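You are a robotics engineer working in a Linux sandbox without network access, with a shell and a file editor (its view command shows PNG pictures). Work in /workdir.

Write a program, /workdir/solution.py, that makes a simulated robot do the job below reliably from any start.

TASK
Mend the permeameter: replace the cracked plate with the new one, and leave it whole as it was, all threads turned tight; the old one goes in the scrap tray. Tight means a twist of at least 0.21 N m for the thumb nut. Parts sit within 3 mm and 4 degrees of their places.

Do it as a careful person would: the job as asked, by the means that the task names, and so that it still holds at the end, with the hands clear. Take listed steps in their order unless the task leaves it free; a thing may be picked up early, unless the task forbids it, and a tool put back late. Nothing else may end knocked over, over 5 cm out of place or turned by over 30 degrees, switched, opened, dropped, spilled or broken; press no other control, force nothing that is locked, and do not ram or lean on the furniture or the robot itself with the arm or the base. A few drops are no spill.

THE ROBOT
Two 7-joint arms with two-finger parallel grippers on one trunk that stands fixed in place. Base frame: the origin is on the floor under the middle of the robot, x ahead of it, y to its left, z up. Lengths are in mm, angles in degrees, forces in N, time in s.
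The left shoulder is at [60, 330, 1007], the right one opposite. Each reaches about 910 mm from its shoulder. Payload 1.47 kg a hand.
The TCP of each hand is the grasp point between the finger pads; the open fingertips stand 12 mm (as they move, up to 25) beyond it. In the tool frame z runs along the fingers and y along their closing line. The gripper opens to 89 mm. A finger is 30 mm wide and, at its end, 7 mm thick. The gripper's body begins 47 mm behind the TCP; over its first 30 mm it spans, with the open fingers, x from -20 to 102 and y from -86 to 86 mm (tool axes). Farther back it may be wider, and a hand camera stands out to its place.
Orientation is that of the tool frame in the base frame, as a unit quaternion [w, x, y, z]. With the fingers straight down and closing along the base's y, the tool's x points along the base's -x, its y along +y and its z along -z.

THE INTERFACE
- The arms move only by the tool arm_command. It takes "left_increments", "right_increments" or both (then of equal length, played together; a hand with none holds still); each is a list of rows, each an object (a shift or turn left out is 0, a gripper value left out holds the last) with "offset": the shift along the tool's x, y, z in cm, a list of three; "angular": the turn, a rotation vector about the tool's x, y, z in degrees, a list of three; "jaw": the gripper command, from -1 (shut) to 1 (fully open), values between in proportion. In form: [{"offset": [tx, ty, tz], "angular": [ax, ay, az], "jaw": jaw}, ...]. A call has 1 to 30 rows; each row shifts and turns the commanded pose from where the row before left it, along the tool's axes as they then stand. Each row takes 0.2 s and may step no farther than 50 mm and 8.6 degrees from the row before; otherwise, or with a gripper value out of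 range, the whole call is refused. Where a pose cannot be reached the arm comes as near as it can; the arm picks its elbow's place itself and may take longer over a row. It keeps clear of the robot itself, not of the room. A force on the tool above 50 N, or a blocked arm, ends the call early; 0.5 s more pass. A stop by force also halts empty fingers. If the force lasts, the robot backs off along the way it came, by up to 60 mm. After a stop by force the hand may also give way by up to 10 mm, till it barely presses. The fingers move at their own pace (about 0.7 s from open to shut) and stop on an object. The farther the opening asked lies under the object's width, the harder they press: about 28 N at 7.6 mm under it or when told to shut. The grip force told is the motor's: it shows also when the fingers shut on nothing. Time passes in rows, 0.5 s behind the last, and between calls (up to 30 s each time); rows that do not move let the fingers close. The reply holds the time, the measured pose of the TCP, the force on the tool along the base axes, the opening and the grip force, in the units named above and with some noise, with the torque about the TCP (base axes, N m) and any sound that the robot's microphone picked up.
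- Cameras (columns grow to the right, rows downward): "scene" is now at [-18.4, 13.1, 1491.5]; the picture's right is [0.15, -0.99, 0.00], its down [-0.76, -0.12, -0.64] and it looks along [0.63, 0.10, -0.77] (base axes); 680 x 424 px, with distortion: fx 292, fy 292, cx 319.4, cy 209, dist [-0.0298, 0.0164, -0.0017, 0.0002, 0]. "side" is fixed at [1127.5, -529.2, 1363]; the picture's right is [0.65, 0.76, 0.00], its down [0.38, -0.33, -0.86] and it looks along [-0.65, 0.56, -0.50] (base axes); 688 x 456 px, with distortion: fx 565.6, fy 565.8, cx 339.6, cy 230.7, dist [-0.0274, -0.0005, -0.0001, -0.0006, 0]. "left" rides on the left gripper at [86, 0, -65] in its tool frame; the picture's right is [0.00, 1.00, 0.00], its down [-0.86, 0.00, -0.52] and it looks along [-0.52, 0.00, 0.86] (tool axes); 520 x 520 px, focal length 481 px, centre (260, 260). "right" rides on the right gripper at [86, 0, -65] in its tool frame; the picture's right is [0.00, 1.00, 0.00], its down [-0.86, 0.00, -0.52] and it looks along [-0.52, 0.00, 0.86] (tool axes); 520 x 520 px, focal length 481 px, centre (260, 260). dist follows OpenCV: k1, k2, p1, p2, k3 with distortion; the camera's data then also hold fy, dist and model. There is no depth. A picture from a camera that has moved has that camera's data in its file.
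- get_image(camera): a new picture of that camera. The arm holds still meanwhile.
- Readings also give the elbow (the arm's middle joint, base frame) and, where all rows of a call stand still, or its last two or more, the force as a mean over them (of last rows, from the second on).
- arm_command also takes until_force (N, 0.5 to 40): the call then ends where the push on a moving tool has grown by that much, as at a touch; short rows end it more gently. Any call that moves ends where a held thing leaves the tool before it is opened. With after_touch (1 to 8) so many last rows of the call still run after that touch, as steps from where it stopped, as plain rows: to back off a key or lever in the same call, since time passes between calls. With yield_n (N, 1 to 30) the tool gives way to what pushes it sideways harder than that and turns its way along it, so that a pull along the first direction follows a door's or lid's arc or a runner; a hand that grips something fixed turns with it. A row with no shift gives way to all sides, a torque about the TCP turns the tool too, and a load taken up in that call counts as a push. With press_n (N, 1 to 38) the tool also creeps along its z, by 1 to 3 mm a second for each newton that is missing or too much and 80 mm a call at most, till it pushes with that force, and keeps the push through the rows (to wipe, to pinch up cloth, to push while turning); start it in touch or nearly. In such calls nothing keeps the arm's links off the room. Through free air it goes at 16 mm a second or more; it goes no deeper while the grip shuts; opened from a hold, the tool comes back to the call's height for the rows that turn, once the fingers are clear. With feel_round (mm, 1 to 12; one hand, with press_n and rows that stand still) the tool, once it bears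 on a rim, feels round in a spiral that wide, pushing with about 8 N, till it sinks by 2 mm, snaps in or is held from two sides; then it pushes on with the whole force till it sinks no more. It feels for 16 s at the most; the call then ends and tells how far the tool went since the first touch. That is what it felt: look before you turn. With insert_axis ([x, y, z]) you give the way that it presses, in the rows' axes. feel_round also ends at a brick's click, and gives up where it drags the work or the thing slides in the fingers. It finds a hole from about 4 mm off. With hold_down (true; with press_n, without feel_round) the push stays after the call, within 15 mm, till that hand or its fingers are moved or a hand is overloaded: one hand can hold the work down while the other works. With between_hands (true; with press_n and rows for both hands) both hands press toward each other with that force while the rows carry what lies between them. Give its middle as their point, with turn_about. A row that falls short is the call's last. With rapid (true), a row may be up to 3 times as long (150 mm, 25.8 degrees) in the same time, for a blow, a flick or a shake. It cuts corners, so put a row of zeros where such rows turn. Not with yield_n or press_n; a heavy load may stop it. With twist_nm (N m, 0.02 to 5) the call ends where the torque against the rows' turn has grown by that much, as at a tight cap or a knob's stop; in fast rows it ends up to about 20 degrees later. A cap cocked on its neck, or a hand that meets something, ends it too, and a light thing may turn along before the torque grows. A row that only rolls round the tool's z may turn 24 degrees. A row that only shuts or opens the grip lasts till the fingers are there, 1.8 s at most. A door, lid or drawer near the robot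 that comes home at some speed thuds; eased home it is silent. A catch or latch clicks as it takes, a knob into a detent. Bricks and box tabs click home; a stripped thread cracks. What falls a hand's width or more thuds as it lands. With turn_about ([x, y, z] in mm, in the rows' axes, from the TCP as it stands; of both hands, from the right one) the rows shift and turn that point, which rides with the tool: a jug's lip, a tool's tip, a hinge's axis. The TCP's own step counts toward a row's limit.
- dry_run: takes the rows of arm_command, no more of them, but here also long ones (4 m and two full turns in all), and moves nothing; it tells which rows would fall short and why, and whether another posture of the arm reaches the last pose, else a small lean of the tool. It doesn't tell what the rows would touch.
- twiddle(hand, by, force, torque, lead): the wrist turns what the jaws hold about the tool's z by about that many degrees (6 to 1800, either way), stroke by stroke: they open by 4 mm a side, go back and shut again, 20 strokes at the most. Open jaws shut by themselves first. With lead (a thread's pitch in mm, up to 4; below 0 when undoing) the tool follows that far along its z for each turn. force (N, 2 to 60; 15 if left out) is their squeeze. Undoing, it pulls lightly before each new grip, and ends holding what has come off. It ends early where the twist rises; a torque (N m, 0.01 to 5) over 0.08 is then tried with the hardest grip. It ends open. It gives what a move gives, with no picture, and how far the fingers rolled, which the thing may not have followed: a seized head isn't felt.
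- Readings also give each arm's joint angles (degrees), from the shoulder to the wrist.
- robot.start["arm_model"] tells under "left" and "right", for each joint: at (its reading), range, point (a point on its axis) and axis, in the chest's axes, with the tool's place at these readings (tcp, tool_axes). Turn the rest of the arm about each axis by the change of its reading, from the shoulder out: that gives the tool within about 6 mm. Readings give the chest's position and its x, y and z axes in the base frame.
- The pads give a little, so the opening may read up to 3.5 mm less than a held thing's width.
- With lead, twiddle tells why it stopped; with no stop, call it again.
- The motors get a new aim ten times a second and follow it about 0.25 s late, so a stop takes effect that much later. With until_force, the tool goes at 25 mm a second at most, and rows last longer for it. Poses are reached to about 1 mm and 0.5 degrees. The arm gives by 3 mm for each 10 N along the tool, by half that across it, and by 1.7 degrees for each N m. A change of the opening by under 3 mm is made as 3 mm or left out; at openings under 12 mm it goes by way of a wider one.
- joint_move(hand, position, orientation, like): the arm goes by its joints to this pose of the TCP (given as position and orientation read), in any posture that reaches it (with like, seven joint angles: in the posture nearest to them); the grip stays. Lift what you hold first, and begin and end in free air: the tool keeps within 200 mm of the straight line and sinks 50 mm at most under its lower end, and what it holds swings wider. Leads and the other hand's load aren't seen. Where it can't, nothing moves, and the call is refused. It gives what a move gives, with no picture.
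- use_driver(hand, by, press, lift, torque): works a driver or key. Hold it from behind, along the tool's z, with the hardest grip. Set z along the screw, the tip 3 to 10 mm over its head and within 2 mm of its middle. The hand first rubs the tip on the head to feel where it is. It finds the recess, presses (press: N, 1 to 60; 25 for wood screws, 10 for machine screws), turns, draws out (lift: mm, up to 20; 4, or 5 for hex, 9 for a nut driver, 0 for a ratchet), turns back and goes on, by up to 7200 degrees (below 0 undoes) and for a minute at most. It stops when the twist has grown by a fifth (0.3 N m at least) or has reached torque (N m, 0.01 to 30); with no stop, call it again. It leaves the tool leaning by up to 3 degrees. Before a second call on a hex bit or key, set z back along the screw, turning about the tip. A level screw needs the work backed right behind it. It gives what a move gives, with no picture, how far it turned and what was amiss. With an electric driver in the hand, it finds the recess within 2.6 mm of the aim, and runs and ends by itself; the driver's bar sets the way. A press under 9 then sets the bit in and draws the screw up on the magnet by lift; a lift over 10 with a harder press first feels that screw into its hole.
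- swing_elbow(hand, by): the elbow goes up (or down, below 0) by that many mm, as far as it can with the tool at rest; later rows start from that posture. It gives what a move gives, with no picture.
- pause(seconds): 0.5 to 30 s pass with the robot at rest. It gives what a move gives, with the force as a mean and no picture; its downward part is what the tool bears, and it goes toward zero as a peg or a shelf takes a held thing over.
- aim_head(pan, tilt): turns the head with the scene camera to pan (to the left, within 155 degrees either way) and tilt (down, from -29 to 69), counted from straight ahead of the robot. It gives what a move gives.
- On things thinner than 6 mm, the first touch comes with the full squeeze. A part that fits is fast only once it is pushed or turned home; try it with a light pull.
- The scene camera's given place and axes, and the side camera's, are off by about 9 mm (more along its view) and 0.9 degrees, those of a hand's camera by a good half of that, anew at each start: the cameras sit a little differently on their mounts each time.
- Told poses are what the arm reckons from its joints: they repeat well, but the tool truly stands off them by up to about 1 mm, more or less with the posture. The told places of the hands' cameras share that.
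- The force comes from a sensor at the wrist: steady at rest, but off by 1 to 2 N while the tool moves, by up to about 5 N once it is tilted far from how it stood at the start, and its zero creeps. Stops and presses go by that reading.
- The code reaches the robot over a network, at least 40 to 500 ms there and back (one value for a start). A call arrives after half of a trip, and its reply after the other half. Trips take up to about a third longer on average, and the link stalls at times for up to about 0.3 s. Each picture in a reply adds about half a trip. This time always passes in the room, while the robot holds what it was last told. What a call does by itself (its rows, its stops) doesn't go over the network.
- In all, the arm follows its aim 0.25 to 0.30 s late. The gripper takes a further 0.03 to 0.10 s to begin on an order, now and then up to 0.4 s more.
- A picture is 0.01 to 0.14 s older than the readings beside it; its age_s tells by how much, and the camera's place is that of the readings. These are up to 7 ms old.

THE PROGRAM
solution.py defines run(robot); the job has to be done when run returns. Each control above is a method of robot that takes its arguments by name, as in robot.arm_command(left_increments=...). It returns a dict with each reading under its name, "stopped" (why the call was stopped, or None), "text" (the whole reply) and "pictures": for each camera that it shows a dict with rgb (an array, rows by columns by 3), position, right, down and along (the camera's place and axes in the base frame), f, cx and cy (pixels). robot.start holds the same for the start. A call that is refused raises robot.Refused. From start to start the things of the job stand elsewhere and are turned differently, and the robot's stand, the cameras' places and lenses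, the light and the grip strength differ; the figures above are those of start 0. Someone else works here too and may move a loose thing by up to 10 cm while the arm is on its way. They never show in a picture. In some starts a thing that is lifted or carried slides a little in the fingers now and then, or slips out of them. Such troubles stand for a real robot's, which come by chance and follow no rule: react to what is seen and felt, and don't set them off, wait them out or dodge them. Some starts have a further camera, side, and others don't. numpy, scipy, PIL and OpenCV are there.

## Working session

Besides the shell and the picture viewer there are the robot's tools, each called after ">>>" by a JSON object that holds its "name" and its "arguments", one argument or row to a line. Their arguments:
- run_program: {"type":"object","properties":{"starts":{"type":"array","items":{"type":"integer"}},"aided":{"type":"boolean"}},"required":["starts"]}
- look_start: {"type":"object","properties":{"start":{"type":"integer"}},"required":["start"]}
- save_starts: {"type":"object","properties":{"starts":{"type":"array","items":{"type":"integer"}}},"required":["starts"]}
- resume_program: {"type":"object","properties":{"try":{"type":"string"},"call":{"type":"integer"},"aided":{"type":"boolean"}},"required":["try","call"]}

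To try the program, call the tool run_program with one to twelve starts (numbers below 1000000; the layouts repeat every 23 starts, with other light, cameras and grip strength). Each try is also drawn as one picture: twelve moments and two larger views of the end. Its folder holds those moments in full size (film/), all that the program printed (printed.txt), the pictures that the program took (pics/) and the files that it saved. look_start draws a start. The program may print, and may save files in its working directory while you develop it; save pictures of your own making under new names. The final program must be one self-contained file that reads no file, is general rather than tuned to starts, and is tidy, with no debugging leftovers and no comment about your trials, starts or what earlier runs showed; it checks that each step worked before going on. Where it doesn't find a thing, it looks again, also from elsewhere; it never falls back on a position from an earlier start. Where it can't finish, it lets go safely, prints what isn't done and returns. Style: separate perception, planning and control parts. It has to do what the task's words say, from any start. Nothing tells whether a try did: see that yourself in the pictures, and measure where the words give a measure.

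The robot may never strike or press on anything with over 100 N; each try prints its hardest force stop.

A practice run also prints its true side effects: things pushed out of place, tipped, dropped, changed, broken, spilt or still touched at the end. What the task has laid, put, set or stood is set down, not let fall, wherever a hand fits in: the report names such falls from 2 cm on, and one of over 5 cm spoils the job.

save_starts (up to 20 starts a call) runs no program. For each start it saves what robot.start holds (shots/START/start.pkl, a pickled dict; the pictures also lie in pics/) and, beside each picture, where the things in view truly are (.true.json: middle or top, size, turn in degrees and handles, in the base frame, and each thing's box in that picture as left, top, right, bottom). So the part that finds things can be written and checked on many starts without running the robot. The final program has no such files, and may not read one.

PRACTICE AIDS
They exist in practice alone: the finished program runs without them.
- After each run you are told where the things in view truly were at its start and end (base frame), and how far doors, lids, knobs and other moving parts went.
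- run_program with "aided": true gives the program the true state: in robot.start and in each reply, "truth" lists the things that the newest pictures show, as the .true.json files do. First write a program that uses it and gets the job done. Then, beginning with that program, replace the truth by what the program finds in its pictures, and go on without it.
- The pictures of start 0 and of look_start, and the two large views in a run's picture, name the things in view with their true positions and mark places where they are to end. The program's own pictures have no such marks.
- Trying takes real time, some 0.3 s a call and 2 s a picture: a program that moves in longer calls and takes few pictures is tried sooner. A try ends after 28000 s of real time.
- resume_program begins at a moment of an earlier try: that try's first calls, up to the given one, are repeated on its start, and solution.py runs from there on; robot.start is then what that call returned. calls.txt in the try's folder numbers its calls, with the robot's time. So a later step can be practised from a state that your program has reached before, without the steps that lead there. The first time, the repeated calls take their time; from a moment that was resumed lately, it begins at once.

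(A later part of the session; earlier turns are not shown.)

```bash
cd /workdir; cat src/p3*
```

```text
# ======================================================================
# PERCEPTION
# ======================================================================

SEARCH_REACH = 130.0


def finger_boxes(opening):
    return [Prism(rectangle(34, 46, 0, sign * (opening / 2 + 22.5)), -50, fingertip(opening) + 1.5, "") for sign in (1, -1)]


def hidden(eye, points, prisms):
    """Which of the points the prisms hide from the eye; all in the prisms' frame."""
    rays = points - eye
    ends = 1 - 0.8 / np.linalg.norm(rays, axis=1)
    out = np.zeros(len(points), bool)
    for prism in prisms:
        if prism.high <= prism.low:
            continue
        normals, offsets = prism.faces
        rate = rays @ normals.T
        cut = (offsets - 0.3 - normals @ eye) / np.where(np.abs(rate) < 1e-9, 1e-9, rate)
        enter = np.where(rate < 0, cut, 0).max(1)
        leave = np.where(rate >= 0, cut, np.inf).min(1)
        out |= enter < np.minimum(leave, ends)
    return out


class Picture:
    """A picture with its camera. `screens` are (pose, prisms) known to stand in the view; `cast` is the camera's tint."""

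    def __init__(self, data, tcp=None, opening=None, mount=np.eye(4), cast=None):
        axes = Rotation.from_matrix(np.column_stack([data["right"], data["down"], data["along"]])).as_matrix()
        self.told, self.screens = pose(data["position"], axes), []
        if tcp is not None:
            self.tool = pose(tcp, axes @ CAMERA[:3, :3].T)
            self.told, self.screens = self.tool @ CAMERA, [(self.tool, finger_boxes(opening))]
        self.camera = self.told @ mount
        self.focal = np.array([data["f"], data.get("fy", data["f"])])
        self.centre = np.array([data["cx"], data["cy"]])
        self.distortion = np.array(data.get("dist", np.zeros(5)), float)
        self.rgb = cv2.GaussianBlur(np.float32(data["rgb"]), (0, 0), 0.7)
        self.tones, self.cast = self._tones(cv2.GaussianBlur(self.rgb, (0, 0), 0.8), cast)
        self.colours = {}
        self.grain = float(np.median(np.linalg.norm(self.rgb[:, 2:] - self.rgb[:, :-2], axis=2))) / 2

    @staticmethod
    def _tones(rgb, cast):
        """Log brightness, red over green and red over blue, counted from the grey of the bench; and that grey's tint."""
        log = np.log(rgb + 4)
        tones = np.dstack([log.mean(2), log[..., 0] - log[..., 1], log[..., 0] - log[..., 2]])
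        sample = tones[::3, ::3].reshape(-1, 3)
        tint = np.abs(sample[:, 1:] - (np.median(sample[:, 1:], 0) if cast is None else cast)).max(1)
        greys = sample[tint <= max(0.25, np.percentile(tint, 2))]
        grey = np.median(greys[greys[:, 0] > np.percentile(greys[:, 0], 70) - 0.5], 0)
        return tones - grey, grey[1:] if cast is None else cast

    def project(self, points):
        local = apply(inverse(self.camera), points)
        x, y = np.moveaxis(local[..., :2] / np.maximum(local[..., 2:], 1.0), -1, 0)
        k1, k2, p1, p2, k3 = self.distortion
        r2 = np.minimum(x * x + y * y, 4.0)
        gain = 1 + r2 * (k1 + r2 * (k2 + r2 * k3))
        bent = np.stack([x * gain + 2 * p1 * x * y + p2 * (r2 + 2 * x * x), y * gain + p1 * (r2 + 2 * y * y) + 2 * p2 * x * y], -1)
        return bent * self.focal + self.centre

    def shows(self, points, margin=3):
        pixels = self.project(points)
        out = np.all((pixels >= margin) & (pixels <= np.array(self.rgb.shape[1::-1]) - 1 - margin), axis=1)
        for place, prisms in self.screens:
            back = inverse(place)
            out[out] = ~hidden(apply(back, self.camera[:3, 3]), apply(back, points[out]), prisms)
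        return out

    @staticmethod
    def sample(layer, pixels):
        return cv2.remap(layer, np.float32(pixels), None, cv2.INTER_LINEAR, borderMode=cv2.BORDER_REPLICATE)

    def colour(self, name):
        """How much each pixel looks like the named colour, from 0 to 1."""
        if name in self.colours:
            return self.colours[name]
        light, red, warm = np.moveaxis(self.tones, -1, 0)

        def above(value, limit, width):
            return np.clip((value - limit) / width + 0.5, 0, 1)

        self.colours[name] = np.float32({
            "blue": lambda: above(-warm, 0.5, 0.3),
            "red": lambda: above(red, 0.62, 0.2),
            "brown": lambda: above(warm, 0.33, 0.15) * above(-red, -0.55, 0.1),
            "black": lambda: above(-light, 0.45, 0.3) * above(-np.abs(warm), -0.3, 0.15),
            "dark": lambda: above(-light, 0.25, 0.2) * above(-np.abs(warm), -0.3, 0.15),
            "white": lambda: above(light, 0.1, 0.25) * above(warm, 0.07, 0.08) * above(-warm, -0.32, 0.1),
            "pale": lambda: above(light, -0.6, 0.3) * above(-np.abs(warm - 0.17), -0.18, 0.1),
        }[name]())
        return self.colours[name]


def visible_edges(picture, shape, place, rough=False):
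    """Points and tangents, in the part's frame, of the edges that the picture should show.

    If `rough`, only the outline of what has the part's colour.
    """
    eye = apply(inverse(place), picture.camera[:3, 3])
    pixel = np.linalg.norm(eye - shape.level * UP) / picture.focal[0]
    points, tangents = [np.zeros((0, 3))], [np.zeros((0, 3))]
    for prism in shape.prisms:
        wanted = prism.edges if not rough else "fsb" if "c" in prism.edges else ""
        flat, along = along_outline(prism.outline, 6 * pixel)
        scale = (prism.high - prism.low) / (pixel * np.linalg.norm(eye - prism.high * UP))
        wall = scale * np.sum((eye[:2] - flat) * along[:, ::-1] * [1, -1], 1)
        far, near = (wall > 0.5) != (eye[2] > prism.high), (wall > 0.5) != (eye[2] < prism.low)
        for name, level, keep in (("t", prism.high, far | (wall > 4)), ("f", prism.high, far), ("b", prism.low, near)):
            if name in wanted:
                points.append(np.column_stack([flat[keep], np.full(keep.sum(), level)]))
                tangents.append(np.column_stack([along[keep], np.zeros(keep.sum())]) * np.sign(eye[2] - level))
        middle = prism.outline.mean(0) - eye[:2]
        angle = wrap(np.degrees(np.arctan2(*(prism.outline - eye[:2]).T[::-1])) - bearing(middle))
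        count = int(scale * np.linalg.norm(middle) / 6)
        if "s" in wanted and count and np.ptp(angle) < 150:
            levels = prism.low + (np.arange(count) + 0.5) / count * (prism.high - prism.low)
            for corner, sign in ((angle.argmin(), 1), (angle.argmax(), -1)):
                points.append(np.column_stack([np.tile(prism.outline[corner], (count, 1)), levels]))
                tangents.append(np.tile(sign * UP, (count, 1)))
    points, tangents = np.vstack(points), np.vstack(tangents)
    keep = picture.shows(apply(place, points)) & ~hidden(eye, points, shape.prisms)
    return points[keep], tangents[keep]


def edge_offsets(picture, pixels, normals, window, colour=None):
    """Along each outward normal: the way to the likeliest edge within about `window` pixels, and its weight.

    With a colour, only a place where that colour ends counts as an edge.
    """
    steps = np.arange(-np.ceil(2 * window) - 2, np.ceil(2 * window) + 3)
    line = pixels[:, None] + steps[:, None] * normals[:, None]
    across = (normals[:, ::-1] * [1, -1])[:, None]
    layer = picture.colour(colour) if colour else picture.rgb
    profile = np.mean([picture.sample(layer, line + k * across) for k in (-1.2, 0, 1.2)], 0)
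    drop = (profile[:, :-2] - profile[:, 2:]) / 2
    slope, floor = (drop, 0.05) if colour else (np.linalg.norm(drop, axis=2), 1.0 + 1.5 * picture.grain)
    before, peak, after, steps = slope[:, :-2], slope[:, 1:-1], slope[:, 2:], steps[2:-2]
    merit = (peak >= before) * (peak > after) * np.sqrt(np.maximum(peak - floor, 0)) * np.exp(-0.5 * (steps / window) ** 2)
    best = np.arange(len(pixels)), merit.argmax(1)
    bend = np.minimum(before[best] - 2 * peak[best] + after[best], -1e-6)
    offset = steps[best[1]] + np.clip(0.5 * (before[best] - after[best]) / bend, -0.5, 0.5)
    return offset, (merit[best] > 0) * np.clip((peak[best] - floor) / (2 * floor), 0, 1)


def twist(vector):
    return pose(vector[:3], rot(vector[3:]))


@dataclass
class Fit:
    place: np.ndarray
    mount: np.ndarray
    support: float      # the share of the model's edges that were found where they should be
    edges: int


def fit_edges(pictures, shape, guess, spread, mount_spread=np.zeros(6), rough=False):
    """Shift the part (and, if allowed, the camera on its mount) till its edges lie on those of the pictures.

    The spreads say how far each of x, y, z and the three turns may be off, in the part's or camera's axes.
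    A rough guess is first drawn to the outline of the part's colour.
    """
    prior = 1 / np.maximum(np.r_[spread, mount_spread], 1e-4) ** 2
    state, found, total = np.zeros(12), 0, 0
    mount = inverse(pictures[0].told) @ pictures[0].camera
    rounds = [(w, shape.colour) for w in (20, 14, 10, 6, 4)] if rough else [(6, None), (4, None)]
    for window, colour in rounds + [(w, None) for w in (3, 2.5, 2, 1.5, 1.2, 1.2)]:
        normal, pull = np.diag(prior), -prior * state
        place, found, total = guess @ twist(state[:6]), 0, 0
        for picture in pictures:
            picture.camera = picture.told @ mount @ twist(state[6:])
            points, tangents = visible_edges(picture, shape, place, bool(colour))
            if not len(points):
                continue
            world = apply(place, points)
            pixels = picture.project(world)
            normals = (picture.project(apply(place, points + 0.1 * tangents)) - pixels)[:, ::-1] * [-1, 1]
            normals /= np.maximum(np.linalg.norm(normals, axis=1, keepdims=True), 1e-9)
            offset, weight = edge_offsets(picture, pixels, normals, window, colour)
            found, total = found + np.sum((weight > 0) * (np.abs(offset) < 1.5)), total + len(points)
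            local = apply(inverse(picture.camera), world)
            by_camera = np.column_stack([normals, -np.sum(normals * local[:, :2], 1) / local[:, 2]]) * picture.focal[0] / local[:, 2:]
            by_part = by_camera @ picture.camera[:3, :3].T @ place[:3, :3]
            slopes = np.hstack([by_part, np.radians(np.cross(points, by_part)), -by_camera, -np.radians(np.cross(local, by_camera))])
            weight = weight / (1 + (offset / (0.7 * window)) ** 2) / (16 if colour else 4)
            normal, pull = normal + slopes.T @ (weight[:, None] * slopes), pull + slopes.T @ (weight * offset)
        state += np.linalg.solve(normal, pull)
    return Fit(guess @ twist(state[:6]), mount @ twist(state[6:]), found / max(total, 1), total)


def level_grid(middle, reach, step, z):
    """Points of a level square, indexed [y, x]."""
    offsets = np.arange(-reach, reach + step / 2, step)
    x, y = np.meshgrid(middle[0] + offsets, middle[1] + offsets)
    return np.dstack([x, y, np.full_like(x, z)])


def stamp(outline, yaw, step, grow=0.0):
    """A turned outline, grown by a margin, as a mask on a grid."""
    half = int((np.linalg.norm(outline, axis=1).max() + 14) / step) + 1
    corners = outline @ rot(yaw * UP)[:2, :2].T / step + half
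    mask = cv2.fillPoly(np.zeros((2 * half + 1,) * 2, np.uint8), [np.int32(np.round(corners * 16))], 1, shift=4)
    return ndimage.distance_transform_edt(mask == 0) * step <= grow


def blobs(picture, shape, floor, middle, reach, count=3):
    """The likeliest places of a part standing at height `floor`, by the colour and outline of its face."""
    step = max(2.0, reach / 100)
    grid = level_grid(middle, reach + 80, step, floor + shape.level)
    seen = np.float32(picture.shows(grid.reshape(-1, 3)).reshape(grid.shape[:2]))
    colour = picture.sample(picture.colour(shape.colour), picture.project(grid)) * seen

    def mean_over(mask):
        kernel = np.float32(mask) / mask.sum()
        share = cv2.filter2D(seen, -1, kernel, borderType=cv2.BORDER_CONSTANT)
        return cv2.filter2D(colour, -1, kernel, borderType=cv2.BORDER_CONSTANT) / np.maximum(share, 0.2), share

    yaws = np.arange(0, 180, 7.5) if shape.period == 180 else [0.0]
    scores = []
    for yaw in yaws:
        inside, share = mean_over(stamp(shape.face, yaw, step))
        around, _ = mean_over(stamp(shape.face, yaw, step, 12) & ~stamp(shape.face, yaw, step, 2))
        scores.append((inside - around) * np.clip(share / 0.7, 0, 1))
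    best, turn = np.max(scores, 0), np.argmax(scores, 0)
    best[np.linalg.norm(grid[..., :2] - middle[:2], axis=2) > reach] = 0
    found = []
    while len(found) < count and best.max() > 0.25:
        cell = np.unravel_index(best.argmax(), best.shape)
        found.append((float(best[cell]), upright(grid[cell] - shape.level * UP, yaws[turn[cell]])))
        best[np.linalg.norm(grid - grid[cell], axis=2) < 1.5 * np.linalg.norm(shape.face, axis=1).min()] = 0
    return found


def purity(picture, shape, place):
    """How much of the part's visible face has the part's colour; white may lie in shade, and black may gleam."""
    points = face_points(shape.face, shape.level, (0.5, 0.65, 0.8))
    eye = apply(inverse(place), picture.camera[:3, 3])
    points = apply(place, points[picture.shows(apply(place, points)) & ~hidden(eye, points, shape.prisms)])
    if len(points) < 8:
        return 0.0
    colour = picture.colour({"white": "pale", "black": "dark"}.get(shape.colour, shape.colour))
    return float(picture.sample(colour, picture.project(points)[None]).mean())


def best_fit(picture, shape, guesses, spread, rough=False):
    """The best of the fits from several guesses, or None if none has both the edges and the colour."""
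    if shape is NUT:
        guesses = [guess @ upright((0, 0, 0), turn) for guess in guesses for turn in (0, 17, 34)]
    fits = [fit_edges([picture], shape, guess, spread, rough=rough) for guess in guesses]
    fits = [fit for fit in fits if fit.edges >= 22 and fit.support > 0.62 and purity(picture, shape, fit.place) > 0.55]
    return max(fits, key=lambda fit: fit.support, default=None)


def find(picture, shape, expected, reach, depth=0.3, possible=lambda point: True):
    """Where an upright part stands, within `reach` of where it is expected; None if it is not seen.

    `depth` is how far its height may seem to be off; `possible` tells whether it can stand at a point.
    """
    spread = [6, 6, depth, 0, 0, 10 if shape.period else 0]
    fit = best_fit(picture, shape, [expected], spread)
    if fit is None or fit.support < 0.85 or not possible(fit.place[:3, 3]):
        fits = [fit]
        for _, place in blobs(picture, shape, expected[2, 3], expected[:3, 3], reach):
            hidden_turn = shape.period == 180 and len(shape.face) == len(BASE.face)
            turns = np.arange(0, 180, 10) if hidden_turn else [0]
            fits.append(best_fit(picture, shape, [place @ upright((0, 0, 0), turn) for turn in turns], spread, True))
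        fits = [f for f in fits if f and possible(f.place[:3, 3])]
        fit = max(fits, key=lambda f: f.support - span(f.place[:3, 3], expected[:3, 3]) / 1000, default=None)
    if fit is None:
        return None
    turn = wrap(yaw_of(fit.place) - yaw_of(expected), shape.period) if shape.period else 0.0
    return upright(fit.place[:3, 3], yaw_of(expected) + turn)


def find_whole(picture, shape, expected, reach):
    """As `find`, but only if most of the thing is in the picture and its edges show clearly."""
    place = find(picture, shape, expected, reach)
    if place is None or picture.shows(apply(place, face_points(shape.face, shape.level, [1]))).mean() < 0.7:
        return None
    return place if fit_edges([picture], shape, place, np.zeros(6)).support > 0.72 else None


def find_cell(picture, stacks, expected):
    """Where the cell stands, if it is seen with one of these stacks of parts on it."""
    shape, spread = cell_shape(stacks[0]), [3, 3, 0, 0, 0, 3]
    fit = fit_edges([picture], shape, expected, spread)
    if fit.support < 0.9:
        guesses = [fit.place @ upright((x, y, 0), turn) for x, y in circle(5, count=6) for turn in (-3, 3)]
        fit = max([fit] + [fit_edges([picture], shape, guess, spread) for guess in guesses], key=lambda f: f.support)
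    if fit.edges >= 50 and fit.support > 0.75:
        return fit.place
    places = (find(picture, cell_shape(stack), expected, SEARCH_REACH) for stack in stacks)
    return next((place for place in places if place is not None), None)


def find_on_cell(picture, part, seat):
    """The pose of a part that lies on the cell, be it seated or caught higher up; None if it is not there."""
    spread = [3, 3, 3, 3, 3, 10 if part.shape.period else 0]
    fit = best_fit(picture, part.shape, [seat], spread)
    if fit is None or fit.support < 0.8:
        rises = np.linspace(0, part.entry - part.seat[2], 5)
        fits = [fit, best_fit(picture, part.shape, [shifted(seat, rise * UP) for rise in rises], [8, 8, 4, 8, 8, spread[5]], True)]
        fit = max((f for f in fits if f), key=lambda f: f.support, default=None)
    if fit is None:
        return None
    height, play = (fit.place[2, 3], 3) if part.shape is NUT else (seat[2, 3], 0)
    if abs(fit.place[2, 3] - height) < 4.5 and tilt_of(fit.place) < 5:
        guesses = [upright([*place[:2, 3], height], yaw_of(fit.place)) for place in (fit.place, seat)]
        level = best_fit(picture, part.shape, guesses, [3, 3, play, 0, 0, spread[5]])
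        if level is not None and level.support > min(fit.support - 0.1, 0.8):
            return level.place
    return fit.place


def lumps(pictures, shape, middle, count=5):
    """The likeliest middles of something of the part's colour near a point of the bench, where the pictures agree."""
    step, radii = 4.0, np.linalg.norm(shape.face, axis=1)
    grid = np.stack([level_grid(middle, SEARCH_REACH, step, middle[2] + z) for z in np.arange(2, POST_TOP + 15, step)])
    points = grid.reshape(-1, 3)
    colours = np.array([picture.sample(picture.colour(shape.colour), picture.project(np.vstack(grid))).ravel() for picture in pictures])
    likely, hull = np.sum(colours > 0.5, 0) >= 3, np.zeros(len(points))
    seen = np.array([picture.shows(points[likely]) for picture in pictures])
    hull[likely] = (np.sum(colours[:, likely] * seen, 0) / np.maximum(seen.sum(0), 3)) ** 4
    bulk = ndimage.gaussian_filter(hull.reshape(grid.shape[:3]), 0.4 * radii.min() / step, mode="constant").ravel()
    for _ in range(count):
        near = np.linalg.norm(points - points[bulk.argmax()], axis=1) < 1.4 * radii.max()
        if bulk.max() > 0.15:
            yield np.average(points[near], 0, hull[near] ** 2)
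        bulk[near] = 0


def colour_within(picture, shape, place):
    """How much each pixel within the part's outline has the part's colour."""
    mask = np.zeros(picture.rgb.shape[:2], np.uint8)
    for prism in (prism for prism in shape.prisms if "c" in prism.edges):
        cv2.fillConvexPoly(mask, cv2.convexHull(np.int32(picture.project(apply(place, corners_of([prism]))))), 1)
    return picture.colour(shape.colour)[mask > 0]


def find_fallen(pictures, part, middle, gap):
    """The pose of a part that stands, lies or leans near a point of the bench; None if it is not made out.

    `gap` tells how far some points are from the bench and the other things: the part has to rest on them.
    """
    shape, spread = part.all_round, [8, 8, 8, 20, 20, 20 * bool(part.shape.period)]
    spins = np.arange(0, max(shape.period, 1), 20)

    def merit(fit):
        return fit.support - 0.03 * min(abs(gap(apply(fit.place, corners_of(shape.prisms)))), 8)

    for point in lumps(pictures, shape, middle):
        clear = [picture for picture in pictures if picture.shows(point[None], 15)[0]]
        if len(clear) < 2 or gap(point[None]) < 0:
            continue
        fits = []
        for tilt in range(0, 91 if part.reversible else 181, 30):
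            guesses = [pose(point, rot(tilt * direction(heading))) @ upright(-part.waist * UP, spin)
                       for heading in range(0, 360 if tilt % 180 else 1, 30) for spin in spins]
            guesses.sort(key=lambda place: sum(np.sum(0.5 - colour_within(picture, shape, place)) for picture in clear))
            fits += [fit_edges(clear, shape, guess, spread, rough=True) for guess in guesses[:4]]
        guesses = [fit.place for fit in sorted(fits, key=merit)[-3:]]
        guesses += [part.overturned(guess) for guess in guesses if not part.reversible]
        fit = max((fit_edges(clear, shape, guess, spread) for guess in guesses), key=merit)
        colour = np.concatenate([colour_within(picture, shape, fit.place) for picture in clear])
        if fit.edges >= 80 and fit.support > 0.75 and colour.mean() > 0.5 and gap(apply(fit.place, [part.waist * UP])) > 0:
            return fit.place
    return None


def find_in_hand(picture, shape, held):
    """A gripped part's pose in the tool's axes, given how it was thought to sit; None if it is not made out.

    The pads leave it free only to slide between them and to tip about their closing line.
    """
    guess, yaw = picture.tool @ held, {HEAD.period: 2, NUT.period: 10}.get(shape.period, 0)
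    slides = [(x, 0, z) for x in (0, -4, 4) for z in (0, -3, -6, -9, 3)]
    best, needed = None, 0.0
    for shifts, tips in ((slides[:1], [0]), (slides, [0]), (slides, [-20, -12, -5, 5, 12, 20])):
        guesses = [guess @ pose(shift, rot([0, tip, 0])) for shift in shifts for tip in tips]
        spread = [3, 1.5, 3, 0, 5 * any(tips), yaw]
        fit = best_fit(picture, shape, guesses, spread)
        if fit is not None and fit.support > needed + 0.1 * any(tips):
            best, needed = fit_edges([picture], shape, fit.place, spread), fit.support
        if needed > 0.82:
            break
    if best is None:
        return None
    change = inverse(guess) @ best.place
    tip = np.degrees(np.arctan2(change[0, 2], change[2, 2]))
    return held @ pose(change[:3, 3], rot([0, tip, 0])) @ upright((0, 0, 0), yaw_of(change) if shape is HEAD else 0.0)


def calibrate(pictures, places, shape):
    """The camera's true seat on the hand, and the part's pose, from views all round and what each of them found."""
    rows = [np.hstack([np.eye(3), -picture.told[:3, :3]]) for picture in pictures] + [np.eye(6)[3:] / 20]
    values = [apply(place, shape.level * UP) for place in places] + [np.zeros(3)]
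    solution = np.linalg.lstsq(np.vstack(rows), np.concatenate(values), rcond=None)[0]
    for picture in pictures:
        picture.camera = picture.told @ pose(solution[3:])
    yaw = yaw_of(places[0]) + np.mean([wrap(yaw_of(place) - yaw_of(places[0]), 180) for place in places])
    return fit_edges(pictures, shape, upright(solution[:3] - shape.level * UP, yaw), [4, 4, 4, 0, 0, 3],
                     [4, 4, 6, 0.6, 0.6, 0.6], rough=True)


def plain_votes(picture, grid, start):
    """+1 where the picture shows bare top joined to the cells marked `start`, -1 where it shows anything else."""
    pixels = picture.project(grid)
    seen = picture.shows(grid.reshape(-1, 3)).reshape(grid.shape[:2])
    smooth = cv2.GaussianBlur(picture.tones, (0, 0), max(1.0, picture.focal[0] / 240)) * [1, 3, 3]
    slope = np.sqrt(sum(np.sum(np.gradient(smooth, axis=k) ** 2, 2) for k in (0, 1)))
    slope = picture.sample(cv2.dilate(np.float32(slope), np.ones((3, 3))), pixels)
    tones = picture.sample(np.float32(smooth), pixels)
    if not np.any(seen & start):
        return np.zeros(grid.shape[:2])
    like = np.abs(tones - np.median(tones[seen & start], 0)).max(2) < 0.33
    plain = ndimage.binary_opening(seen & like & (slope < 0.006 + 2.2 * np.median(slope[seen & start])), iterations=2)
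    labels, _ = ndimage.label(plain)
    joined = np.isin(labels, labels[plain & start])
    return np.where(joined, 1.0, -1.0) * ndimage.binary_erosion(seen, iterations=3)
```

```bash
cd /workdir; cat dev/wrap.py; echo ------; cat dev/e19.py; echo -----; cat dev/lg.sh; ls runs | tail -30
```

```text
# ---------------------------------------------------------------- development wrapper
import pickle, time, sys, traceback, builtins
np.set_printoptions(suppress=True, linewidth=220, precision=1)
_LOG = open('log.txt', 'w', buffering=1)
_S = dict(n=0, pic=0, truth={}, t0=time.time(), clock=0, job=None)
def _log(*a): builtins.print(*a, file=_LOG)
def print(*a):
    _log('#####', '%.0fs' % _S['clock'], *a)
    if a and (a[0].startswith('  ') or a[0].startswith(('Not', 'The'))): builtins.print('%.0fs' % _S['clock'], *a)
def _where():
    f = sys._getframe(2); out = []
    while f:
        if f.f_code.co_name in ('attempt',): break
        if not f.f_code.co_name.startswith(('_', '<')) and f.f_code.co_name not in ('call', 'play', 'picture', 'wrapped'): out.append(f.f_code.co_name)
        f = f.f_back
    return '<'.join(out[:4])
def _rel():
    h = [t for t in _S['truth'] or [] if t['name'] == 'cell base']
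    ns = sorted([t for t in _S['truth'] or [] if t['name'] == 'thumb nut' and 830 < t['centre'][2] < 852], key=lambda t: t['centre'][0] + t['centre'][1] * 0.37)
    return [int(wrap(t['yaw'] - h[0]['yaw'])) for t in ns] if h else []
def _nuts():
    r = _rel()
    return ' N%s' % r if r else ''
class _Robot:
    def __init__(s, r): s.r = r; s.start = r.start; s.Refused = r.Refused
    def __getattr__(s, name):
        def wrapped(**k):
            rep = getattr(s.r, name)(**k); _S['n'] += 1
            if 'truth' in rep: _S['truth'] = rep['truth']
            if name == 'get_image':
                _log('%d get_image %s  [%s]' % (_S['n'], k['camera'], _where())); return rep
            _S['clock'] = rep.get('clock', 0)
            side = k.get('hand') or ('left' if 'left_increments' in k else 'right')
            rows = k.get(side + '_increments')
            opt = {a: b for a, b in k.items() if not a.endswith('increments') and a != 'hand'}
            what = name if rows is None else 'jaw' if 'jaw' in rows[0] else 'idle' if not rows[0] else '%drows' % len(rows)
            extra = [l for l in rep['text'].split('\n') if not l.startswith(('left', 'right', 'chest', 'head', 'clock')) and l.strip()]
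            _log('%d %.0fs %s %s %s p%s F%s Mz %.2f w %.1f g %.0f J %s %s [%s]' % (_S['n'], _S['clock'], side[0], what, opt or '', np.array(rep[side + '_position']), np.array(rep[side + '_wrist_force']), rep[side + '_moment'][2],
                 rep[side + '_grip_width'], rep[side + '_gripper_force'], ','.join('%.0f' % rep[side + '_joint angles'][j] for j in (0, 1, 2, 6)), ' | '.join(extra)[:400] + _nuts() + (' JOINTS %s %s' % (rep[side + '_joint angles'], rep['text'][-300:].replace('\n', ' ')) if 'out of reach' in rep['text'] or name == 'joint_move' else ''), _where()))
            return rep
        return wrapped
_Pinit = Picture.__init__
def _init(s, data, tcp=None, opening=None, mount=np.eye(4), cast=None):
    _Pinit(s, data, tcp, opening, mount, cast); s.n = _S['n']; s.truth = _S['truth']
    pickle.dump(dict(tcp=tcp, w=opening, mount=mount, cast=cast, truth=_S['truth']), open('p%03d.pkl' % s.n, 'wb'))
Picture.__init__ = _init
_NAMES = {id(NUT): 'thumb nut', id(HEAD): 'cell head', id(RING): 'brass soil ring', id(OLD_PLATE): 'cracked plate', id(NEW_PLATE): 'new plate', id(TRAY): 'scrap'}
def _desc(pic, shape, place):
    name = _NAMES.get(id(shape), 'cell')
    if place is None: return '%s NONE' % name
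    s = '%s at %s yaw %.1f tilt %.1f' % (name, place[:3, 3], yaw_of(place), tilt_of(place))
    try:
        f = fit_edges([pic], shape, place, np.zeros(6)); s += ' sup %.2f/%d pur %.2f' % (f.support, f.edges, purity(pic, shape, place))
    except Exception as e: s += ' ?%r' % e
    ts = [t for t in pic.truth or [] if t['name'] == (name if name != 'cell' else 'cell base')]
    if ts:
        g = lambda t: np.array(t.get('centre') or t.get('top'))
        t = min(ts, key=lambda t: span(g(t), place[:3, 3])); c = g(t) - (direction(t['yaw']) * 10.6 if name == 'cell' else 0)
        s += '  ERR %s z %.1f' % (place[:2, 3] - c[:2], place[2, 3] - t.get('foot_top_z', [740])[0]) + (' yaw %.1f' % wrap(yaw_of(place) - t['yaw'], 180) if shape.period == 180 else '') + (' ttilt %s' % t['tilt'] if t.get('tilt') else '')
    return s
def _spy(name, shape_of, place_of):
    fn = globals()[name]
    def spied(pic, *a, **k):
        _S['depth'] = _S.get('depth', 0) + 1
        out = fn(pic, *a, **k); _S['depth'] -= 1
        if not _S['depth']:
            pickle.dump((name, pic.n, [(p, [(q.outline, q.low, q.high) for q in ps]) for p, ps in pic.screens], None if out is None else place_of(pic, out),
                         [(q.outline, q.low, q.high, q.edges) for q in shape_of(a).prisms], [x for x in a if isinstance(x, np.ndarray)]), _FITS); _FITS.flush()
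            _log('      %s #%d: %s' % (name, pic.n, _desc(pic, shape_of(a), None if out is None else place_of(pic, out))),
                 '' if name != 'find_in_hand' or out is None else 'held %s change %s' % (out[:3, 3], out[:3, 3] - a[1][:3, 3]))
        return out
    globals()[name] = spied
_FITS = open('fits.pkl', 'wb')
_spy('find', lambda a: a[0], lambda p, o: o)
_spy('find_cell', lambda a: cell_shape(a[0][0]), lambda p, o: o)
_spy('find_on_cell', lambda a: a[0].shape, lambda p, o: o)
_spy('find_in_hand', lambda a: a[0], lambda p, o: p.tool @ o)
_ff = find_fallen
def find_fallen(pictures, part, middle, gap):
    b = gap.func.__self__; pickle.dump(([(pl, [(q.outline, q.low, q.high) for q in ps]) for pl, ps in [b.cell_solid()] + b.others(part)], b.level, b.cell.place), open('g%03d.pkl' % pictures[-1].n, 'wb'))
    t0 = time.time(); out = _ff(pictures, part, middle, gap); name = _NAMES[id(part.shape)]; s = 'NONE'
    pickle.dump(([(p.n, [(pl, [(q.outline, q.low, q.high) for q in ps]) for pl, ps in p.screens]) for p in pictures], part.name, middle, out), open('f%03d.pkl' % pictures[-1].n, 'wb'))
    ts = [t for t in _S['truth'] or [] if t['name'] == name]
    if out is not None:
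        c = apply(out, {'thumb nut': 8, 'cell head': 21}.get(name, part.waist) * UP); s = 'at %s tilt %.0f' % (c, np.degrees(np.arccos(out[2, 2])))
        if ts: t = min(ts, key=lambda t: span(t['centre'], c)); s += ' ERR %s ttilt %s' % (c - t['centre'], t['tilt'])
    else: s += ' truth %s middle %s' % ([(t['centre'], t['tilt']) for t in ts], middle)
    _log('      find_fallen #%d (%d pictures, %.0f s): %s %s' % (pictures[-1].n, len(pictures), time.time() - t0, name, s)); return out
_pr = Bench.plan_rescue
def _pr2(s, side, part, place):
    out = _pr(s, side, part, place)
    _log('      plan_rescue', side, None if out is None else 'tool tilt %.0f width %.0f release lean %.0f swing %s L %.0f' % (tilt_of(out[0]), out[1], tilt_of(out[2]), yaw_and_swing(out[0])[1], np.degrees(np.arccos(-out[0][:3, 2] @ place[:3, 2])))); return out
Bench.plan_rescue = _pr2
_cal = calibrate
def calibrate(pictures, places, shape):
    f = _cal(pictures, places, shape); _log('      calibrate', len(pictures), 'mount', f.mount[:3, 3], rotvec(f.mount[:3, :3]), 'sup %.2f' % f.support, f.place[:3, 3]); return f
_chart = Bench.chart
def _chart2(s, *a):
    _chart(s, *a); pickle.dump((s.grid, s.room, s.headroom, s.cell.place, [p.place for p in s.loose]), open('map.pkl', 'wb'))
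Bench.chart = _chart2
_run = run
def run(robot):
    try: _run(_Robot(robot))
    except Exception:
        _log(traceback.format_exc()); builtins.print(traceback.format_exc()[-900:])
    builtins.print('calls', _S['n'], 'sim', _S['clock'], 'real %.0f' % (time.time() - _S['t0']))
------

# drop experiment: each part is let fall once on its way from the cell; the job then has to recover. Ends after the disassembly.
import random
_rng = None; _dropped = set(); _carry = Hand.carry
_FAR = {id(NUT): (4, 8), id(HEAD): (3, 8), id(RING): (3, 8), id(OLD_PLATE): (3, 8), id(NEW_PLATE): (3, 8)}
def _follow_drop(hand, goal):
    global _rng
    if _rng is None: _rng = random.Random(int(abs(hand.link.robot.start['left_joint angles'][0] * 1000 + hand.bench.cell.place[0, 3] * 10)))
    part = hand.load
    if part in _dropped or (part is hand.bench.nuts[0]): return _carry(hand, goal)
    _dropped.add(part)
    tools = hand.bench.plan_carry(hand.side, hand.roll, part, hand.held, hand.aim, goal)
    rows = rows_through([hand.aim, *tools], CARRY_STEP)
    want = _rng.uniform(30, 62) if part.shape is not NUT else _rng.uniform(35, 110); p = hand.aim; k = 0
    for k, row in enumerate(rows):
        p = p @ pose(10 * np.array(row['offset']), rot(row['angular']))
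        if span(p[:3, 3], hand.aim[:3, 3]) > want: break
    rows = rows[:k + 2]
    rows[max(k - 1, 0)]['jaw'] = float(2 * (part.width + 5) / WIDE_OPEN - 1)
    hand.load = None
    hand.play(rows); hand.play([{}] * 3); hand.load = part; hand.let_go(); hand.look()
    back = inverse(hand.bench.cell.place); name = _NAMES[id(part.shape)]
    builtins.print('DROP', name, '%.0f' % want, [(np.round(apply(back, t['centre'])).astype(int).tolist(), t.get('tilt', 0)) for t in _S['truth'] if t['name'] == name][-1:])
    raise Mishap('dropped on purpose')
def _job_run(robot):
    job = _S['job'] = Job(robot); b = job.bench; Hand.carry = _follow_drop
    for what, step, parts in job.steps()[:7]:
        print(what)
        if not job.attempt(step, *parts): print('Not done', what); break
    job.stand_down()
    builtins.print('tilts', [(t['name'][:5], t['tilt']) for t in _S['truth'] if t.get('tilt')])
_run = _job_run
-----
#!/bin/bash
# lg.sh RUN PATTERN BEFORE AFTER [NTH]
f=/workdir/runs/$1/log.txt; n=$(grep -n -E "$2" $f | sed -n "${5:-1}p" | cut -d: -f1)
sed -n "$((n-$3>0?n-$3:1)),$((n+$4))p" $f | sed -E 's/stopped in row ([0-9]+) \((left|right) hand\): the force on the tool changed by as much as was asked; the commanded pose now lies on the row.s line, as far along as the tool got/TOUCH \1/; s/\{.until_force.: ([0-9.]+)\}/u\1/; s/; the commanded pose is now the measured one//; s/  +/ /g' | grep -v -E "idle.*\[(look|touch_down)|get_image" | cut -c1-${W:-210}
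032_start136
032_start137
032_start138
033_start128
033_start133
033_start3
034_start128
034_start133
034_start139
034_start140
034_start141
034_start142
034_start143
034_start144
034_start145
034_start146
034_start147
034_start148
035_start12
035_start13
035_start14
035_start15
035_start16
035_start17
035_start18
035_start19
035_start20
035_start21
035_start22
035_start4
```

```bash
cd /workdir; grep -n "#####" runs/035_start12/log.txt | head -40; W=220 dev/lg.sh 035_start12 "has fallen over" 25 25 1
```

```text
1:##### 0s find the cell, the new plate and the scrap tray
51:##### 59s slide the cell within reach
52:##### 59s take off the thumb nut
82:##### 299s take off the thumb nut
115:##### 529s   dropped on purpose
149:##### 575s take off the head
169:##### 614s   dropped on purpose
202:##### 661s   the head has fallen over
218:##### 692s   the arm was stopped: stopped in row 9 (left hand): the force on the tool passed its limit at 74 N (the readings are from after the stop); the commanded pose is now the measured one
223:##### 699s   the arm was stopped: stopped in row 3 (left hand): the force on the tool passed its limit at 66 N (the readings are from after the stop); the commanded pose is now the measured one
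228:##### 703s   the arm was stopped: stopped in row 3 (left hand): the force on the tool passed its limit at 57 N (the readings are from after the stop); the commanded pose is now the measured one
233:##### 708s   the arm was stopped: stopped in row 4 (left hand): the force on the tool passed its limit at 60 N (the readings are from after the stop); the commanded pose is now the measured one
238:##### 713s   the arm was stopped: stopped in row 4 (left hand): the force on the tool passed its limit at 77 N (the readings are from after the stop); the commanded pose is now the measured one
239:##### 713s Not done take off the head
244:##### 719s   the arm was stopped: stopped in row 4 (left hand): the force on the tool passed its limit at 79 N (the readings are from after the stop); the commanded pose is now the measured one
248:##### 720s   there is no room to put the head down
252:##### 722s   there is no room to put the head down
256:##### 724s   there is no room to put the head down
260:##### 726s   there is no room to put the head down
264:##### 728s   there is no room to put the head down
138 624s l 8rows p[714.5 274.2 970.3] F[-0.4 0.1 -0.3] Mz 0.01 w 44.5 g 0 J 2,41,5,2 [follow<move<hover<views]
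141 629s l 8rows p[ 682.3 181. 1021.1] F[-0.3 0.3 0.1] Mz 0.01 w 44.5 g 0 J 5,38,16,-47 [follow<move<hover<views]
144 636s l 16rows p[ 697.9 371.9 1021.9] F[-0.1 -0.2 0.4] Mz 0.02 w 44.5 g 0 J -0,37,-6,50 [follow<move<hover<views]
147 641s l 9rows p[649.1 313.2 911.4] F[-0.3 0. 0. ] Mz 0.01 w 44.5 g 0 J 18,31,-19,126 [follow<move<hover<views]
150 645s l 9rows p[649.1 364.9 911.1] F[-0.2 0. 0.1] Mz 0.02 w 44.5 g 0 J -4,32,-5,48 [follow<move<hover<views]
153 651s l 9rows p[653.5 280.3 911.4] F[-0.3 0.1 0. ] Mz 0.01 w 44.5 g 0 J 1,21,5,2 [follow<move<hover<views]
156 655s l 9rows p[635. 195.6 910.9] F[-0.3 0.2 0. ] Mz 0.01 w 44.5 g 0 J 5,33,16,-45 [follow<move<hover<views]
159 660s l 9rows p[629.4 232.6 911.4] F[-0.4 0.1 -0.1] Mz 0.00 w 44.5 g 0 J -14,26,29,-116 [follow<move<hover<views]
 find_fallen #161 (8 pictures, 15 s): cell head at [646.3 211.7 851.7] tilt 13 ERR [-0.7 -0.3 -0.3] ttilt 13
##### 661s the head has fallen over
 plan_rescue left tool tilt 13 width 32 release lean 0 swing [ 2.7 -12.5 0. ] L nan
 plan_rescue left tool tilt 13 width 32 release lean 0 swing [ 2.7 -12.5 0. ] L nan
 plan_rescue right tool tilt 26 width 32 release lean 15 swing [ 15.6 -20.3 0. ] L 15
162 670s l 6rows p[ 629.8 232.7 1029.5] F[ 0. -0.3 -0.3] Mz 0.01 w 44.5 g 0 J -13,23,30,-118 [follow<move<lift_clear<unwind]
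163 672s l joint_move {'position': [607.8309274906879, 213.89110764160813, 1099.4885541433036], 'like': [11.966357150996332, 25.0, 0.0, 60.0, 0.0, 95.0, -110.2632461230584], 'orientation': [0.0, -0.483056201987967, 0.875
164 674s l 7rows p[630.9 207.3 916.1] F[-0.1 0.2 0.7] Mz 0.01 w 44.5 g 0 J 9,17,5,-102 [follow<move<hover<stand_up]
165 675s l jaw p[630.7 207.6 915.8] F[-0.2 0.2 0.2] Mz 0.00 w 44.5 g 0 J 9,17,5,-102 [jaws<stand_up<retrieve<recover]
166 676s l 1rows u5.0 p[630.6 207.6 915.7] F[0. 0.3 0.1] Mz 0.00 w 44.5 g 0 J 9,17,5,-102 [feel<approach<stand_up<retrieve]
167 678s l idle p[630.6 207.6 915.7] F[-0.2 0.1 0.2] Mz 0.01 w 44.5 g 0 J 9,17,5,-102 [trim<stand_up<retrieve<recover]
168 679s l 1rows p[631.9 208.8 915.9] F[-0.5 0.2 0.4] Mz 0.00 w 44.5 g 0 J 9,17,5,-102 [follow<move<trim<stand_up]
169 680s l idle p[631.8 208.7 915.8] F[-0.4 0.1 0.2] Mz 0.00 w 44.5 g 0 J 9,17,5,-102 [trim<stand_up<retrieve<recover]
170 683s l 13rows u5.0 p[643. 211.1 867.1] F[0.2 0.1 0. ] Mz 0.01 w 44.5 g 0 J 9,23,5,-101 [feel<approach<stand_up<retrieve]
171 685s l jaw p[643. 211. 867.3] F[-0.1 0.1 0.2] Mz 0.11 w 32.0 g 28 J 9,23,5,-101 [jaws<shut_on<stand_up<retrieve]
172 687s l 6rows p[640.9 211. 884.2] F[ 0.1 0.1 -18.2] Mz 0.02 w 32.0 g 28 J 8,21,5,-102 [follow<move<stand_up<retrieve]
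173 692s l 30rows p[709.8 161.4 863.5] F[-8.1 1.3 -1.8] Mz 0.02 w 32.0 g 28 J 11,38,6,-99 stops so far: 1, the hardest at 74 N | stopped in row 9 (left hand): the force on the tool passed its limit at 74 N (the readings 
##### 692s the arm was stopped: stopped in row 9 (left hand): the force on the tool passed its limit at 74 N (the readings are from after the stop)
 find_in_hand #175: cell head at [715.5 160.2 827.2] yaw 57.5 tilt 9.0 sup 0.92/269 pur 0.99 ERR [ 2.5 -1.8] z 5.2 yaw 0.5 ttilt 9 held [ 2.9 -0.1 36.6] change [ 2.9 -0.1 0.3]
176 699s l 30rows p[711.2 161. 868.9] F[-7.2 1.5 -1.6] Mz 0.01 w 32.0 g 28 J 10,38,7,-100 stops so far: 2, the hardest at 74 N | stopped in row 3 (left hand): the force on the tool passed its limit at 66 N (the readings 
##### 699s the arm was stopped: stopped in row 3 (left hand): the force on the tool passed its limit at 66 N (the readings are from after the stop)
 find_in_hand #178: cell head at [716.9 159.6 832.2] yaw 57.5 tilt 8.8 sup 0.95/270 pur 0.99 ERR [ 2.9 -2.4] z 4.2 yaw 0.5 ttilt 9 held [ 2.8 -0.1 36.9] change [-0.1 -0. 0.4]
179 703s l 21rows p[713.3 160.8 860.6] F[-2.6 0.4 -4.1] Mz 0.02 w 32.0 g 28 J 10,38,7,-99 stops so far: 3, the hardest at 74 N | stopped in row 3 (left hand): the force on the tool passed its limit at 57 N (the readings 
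```

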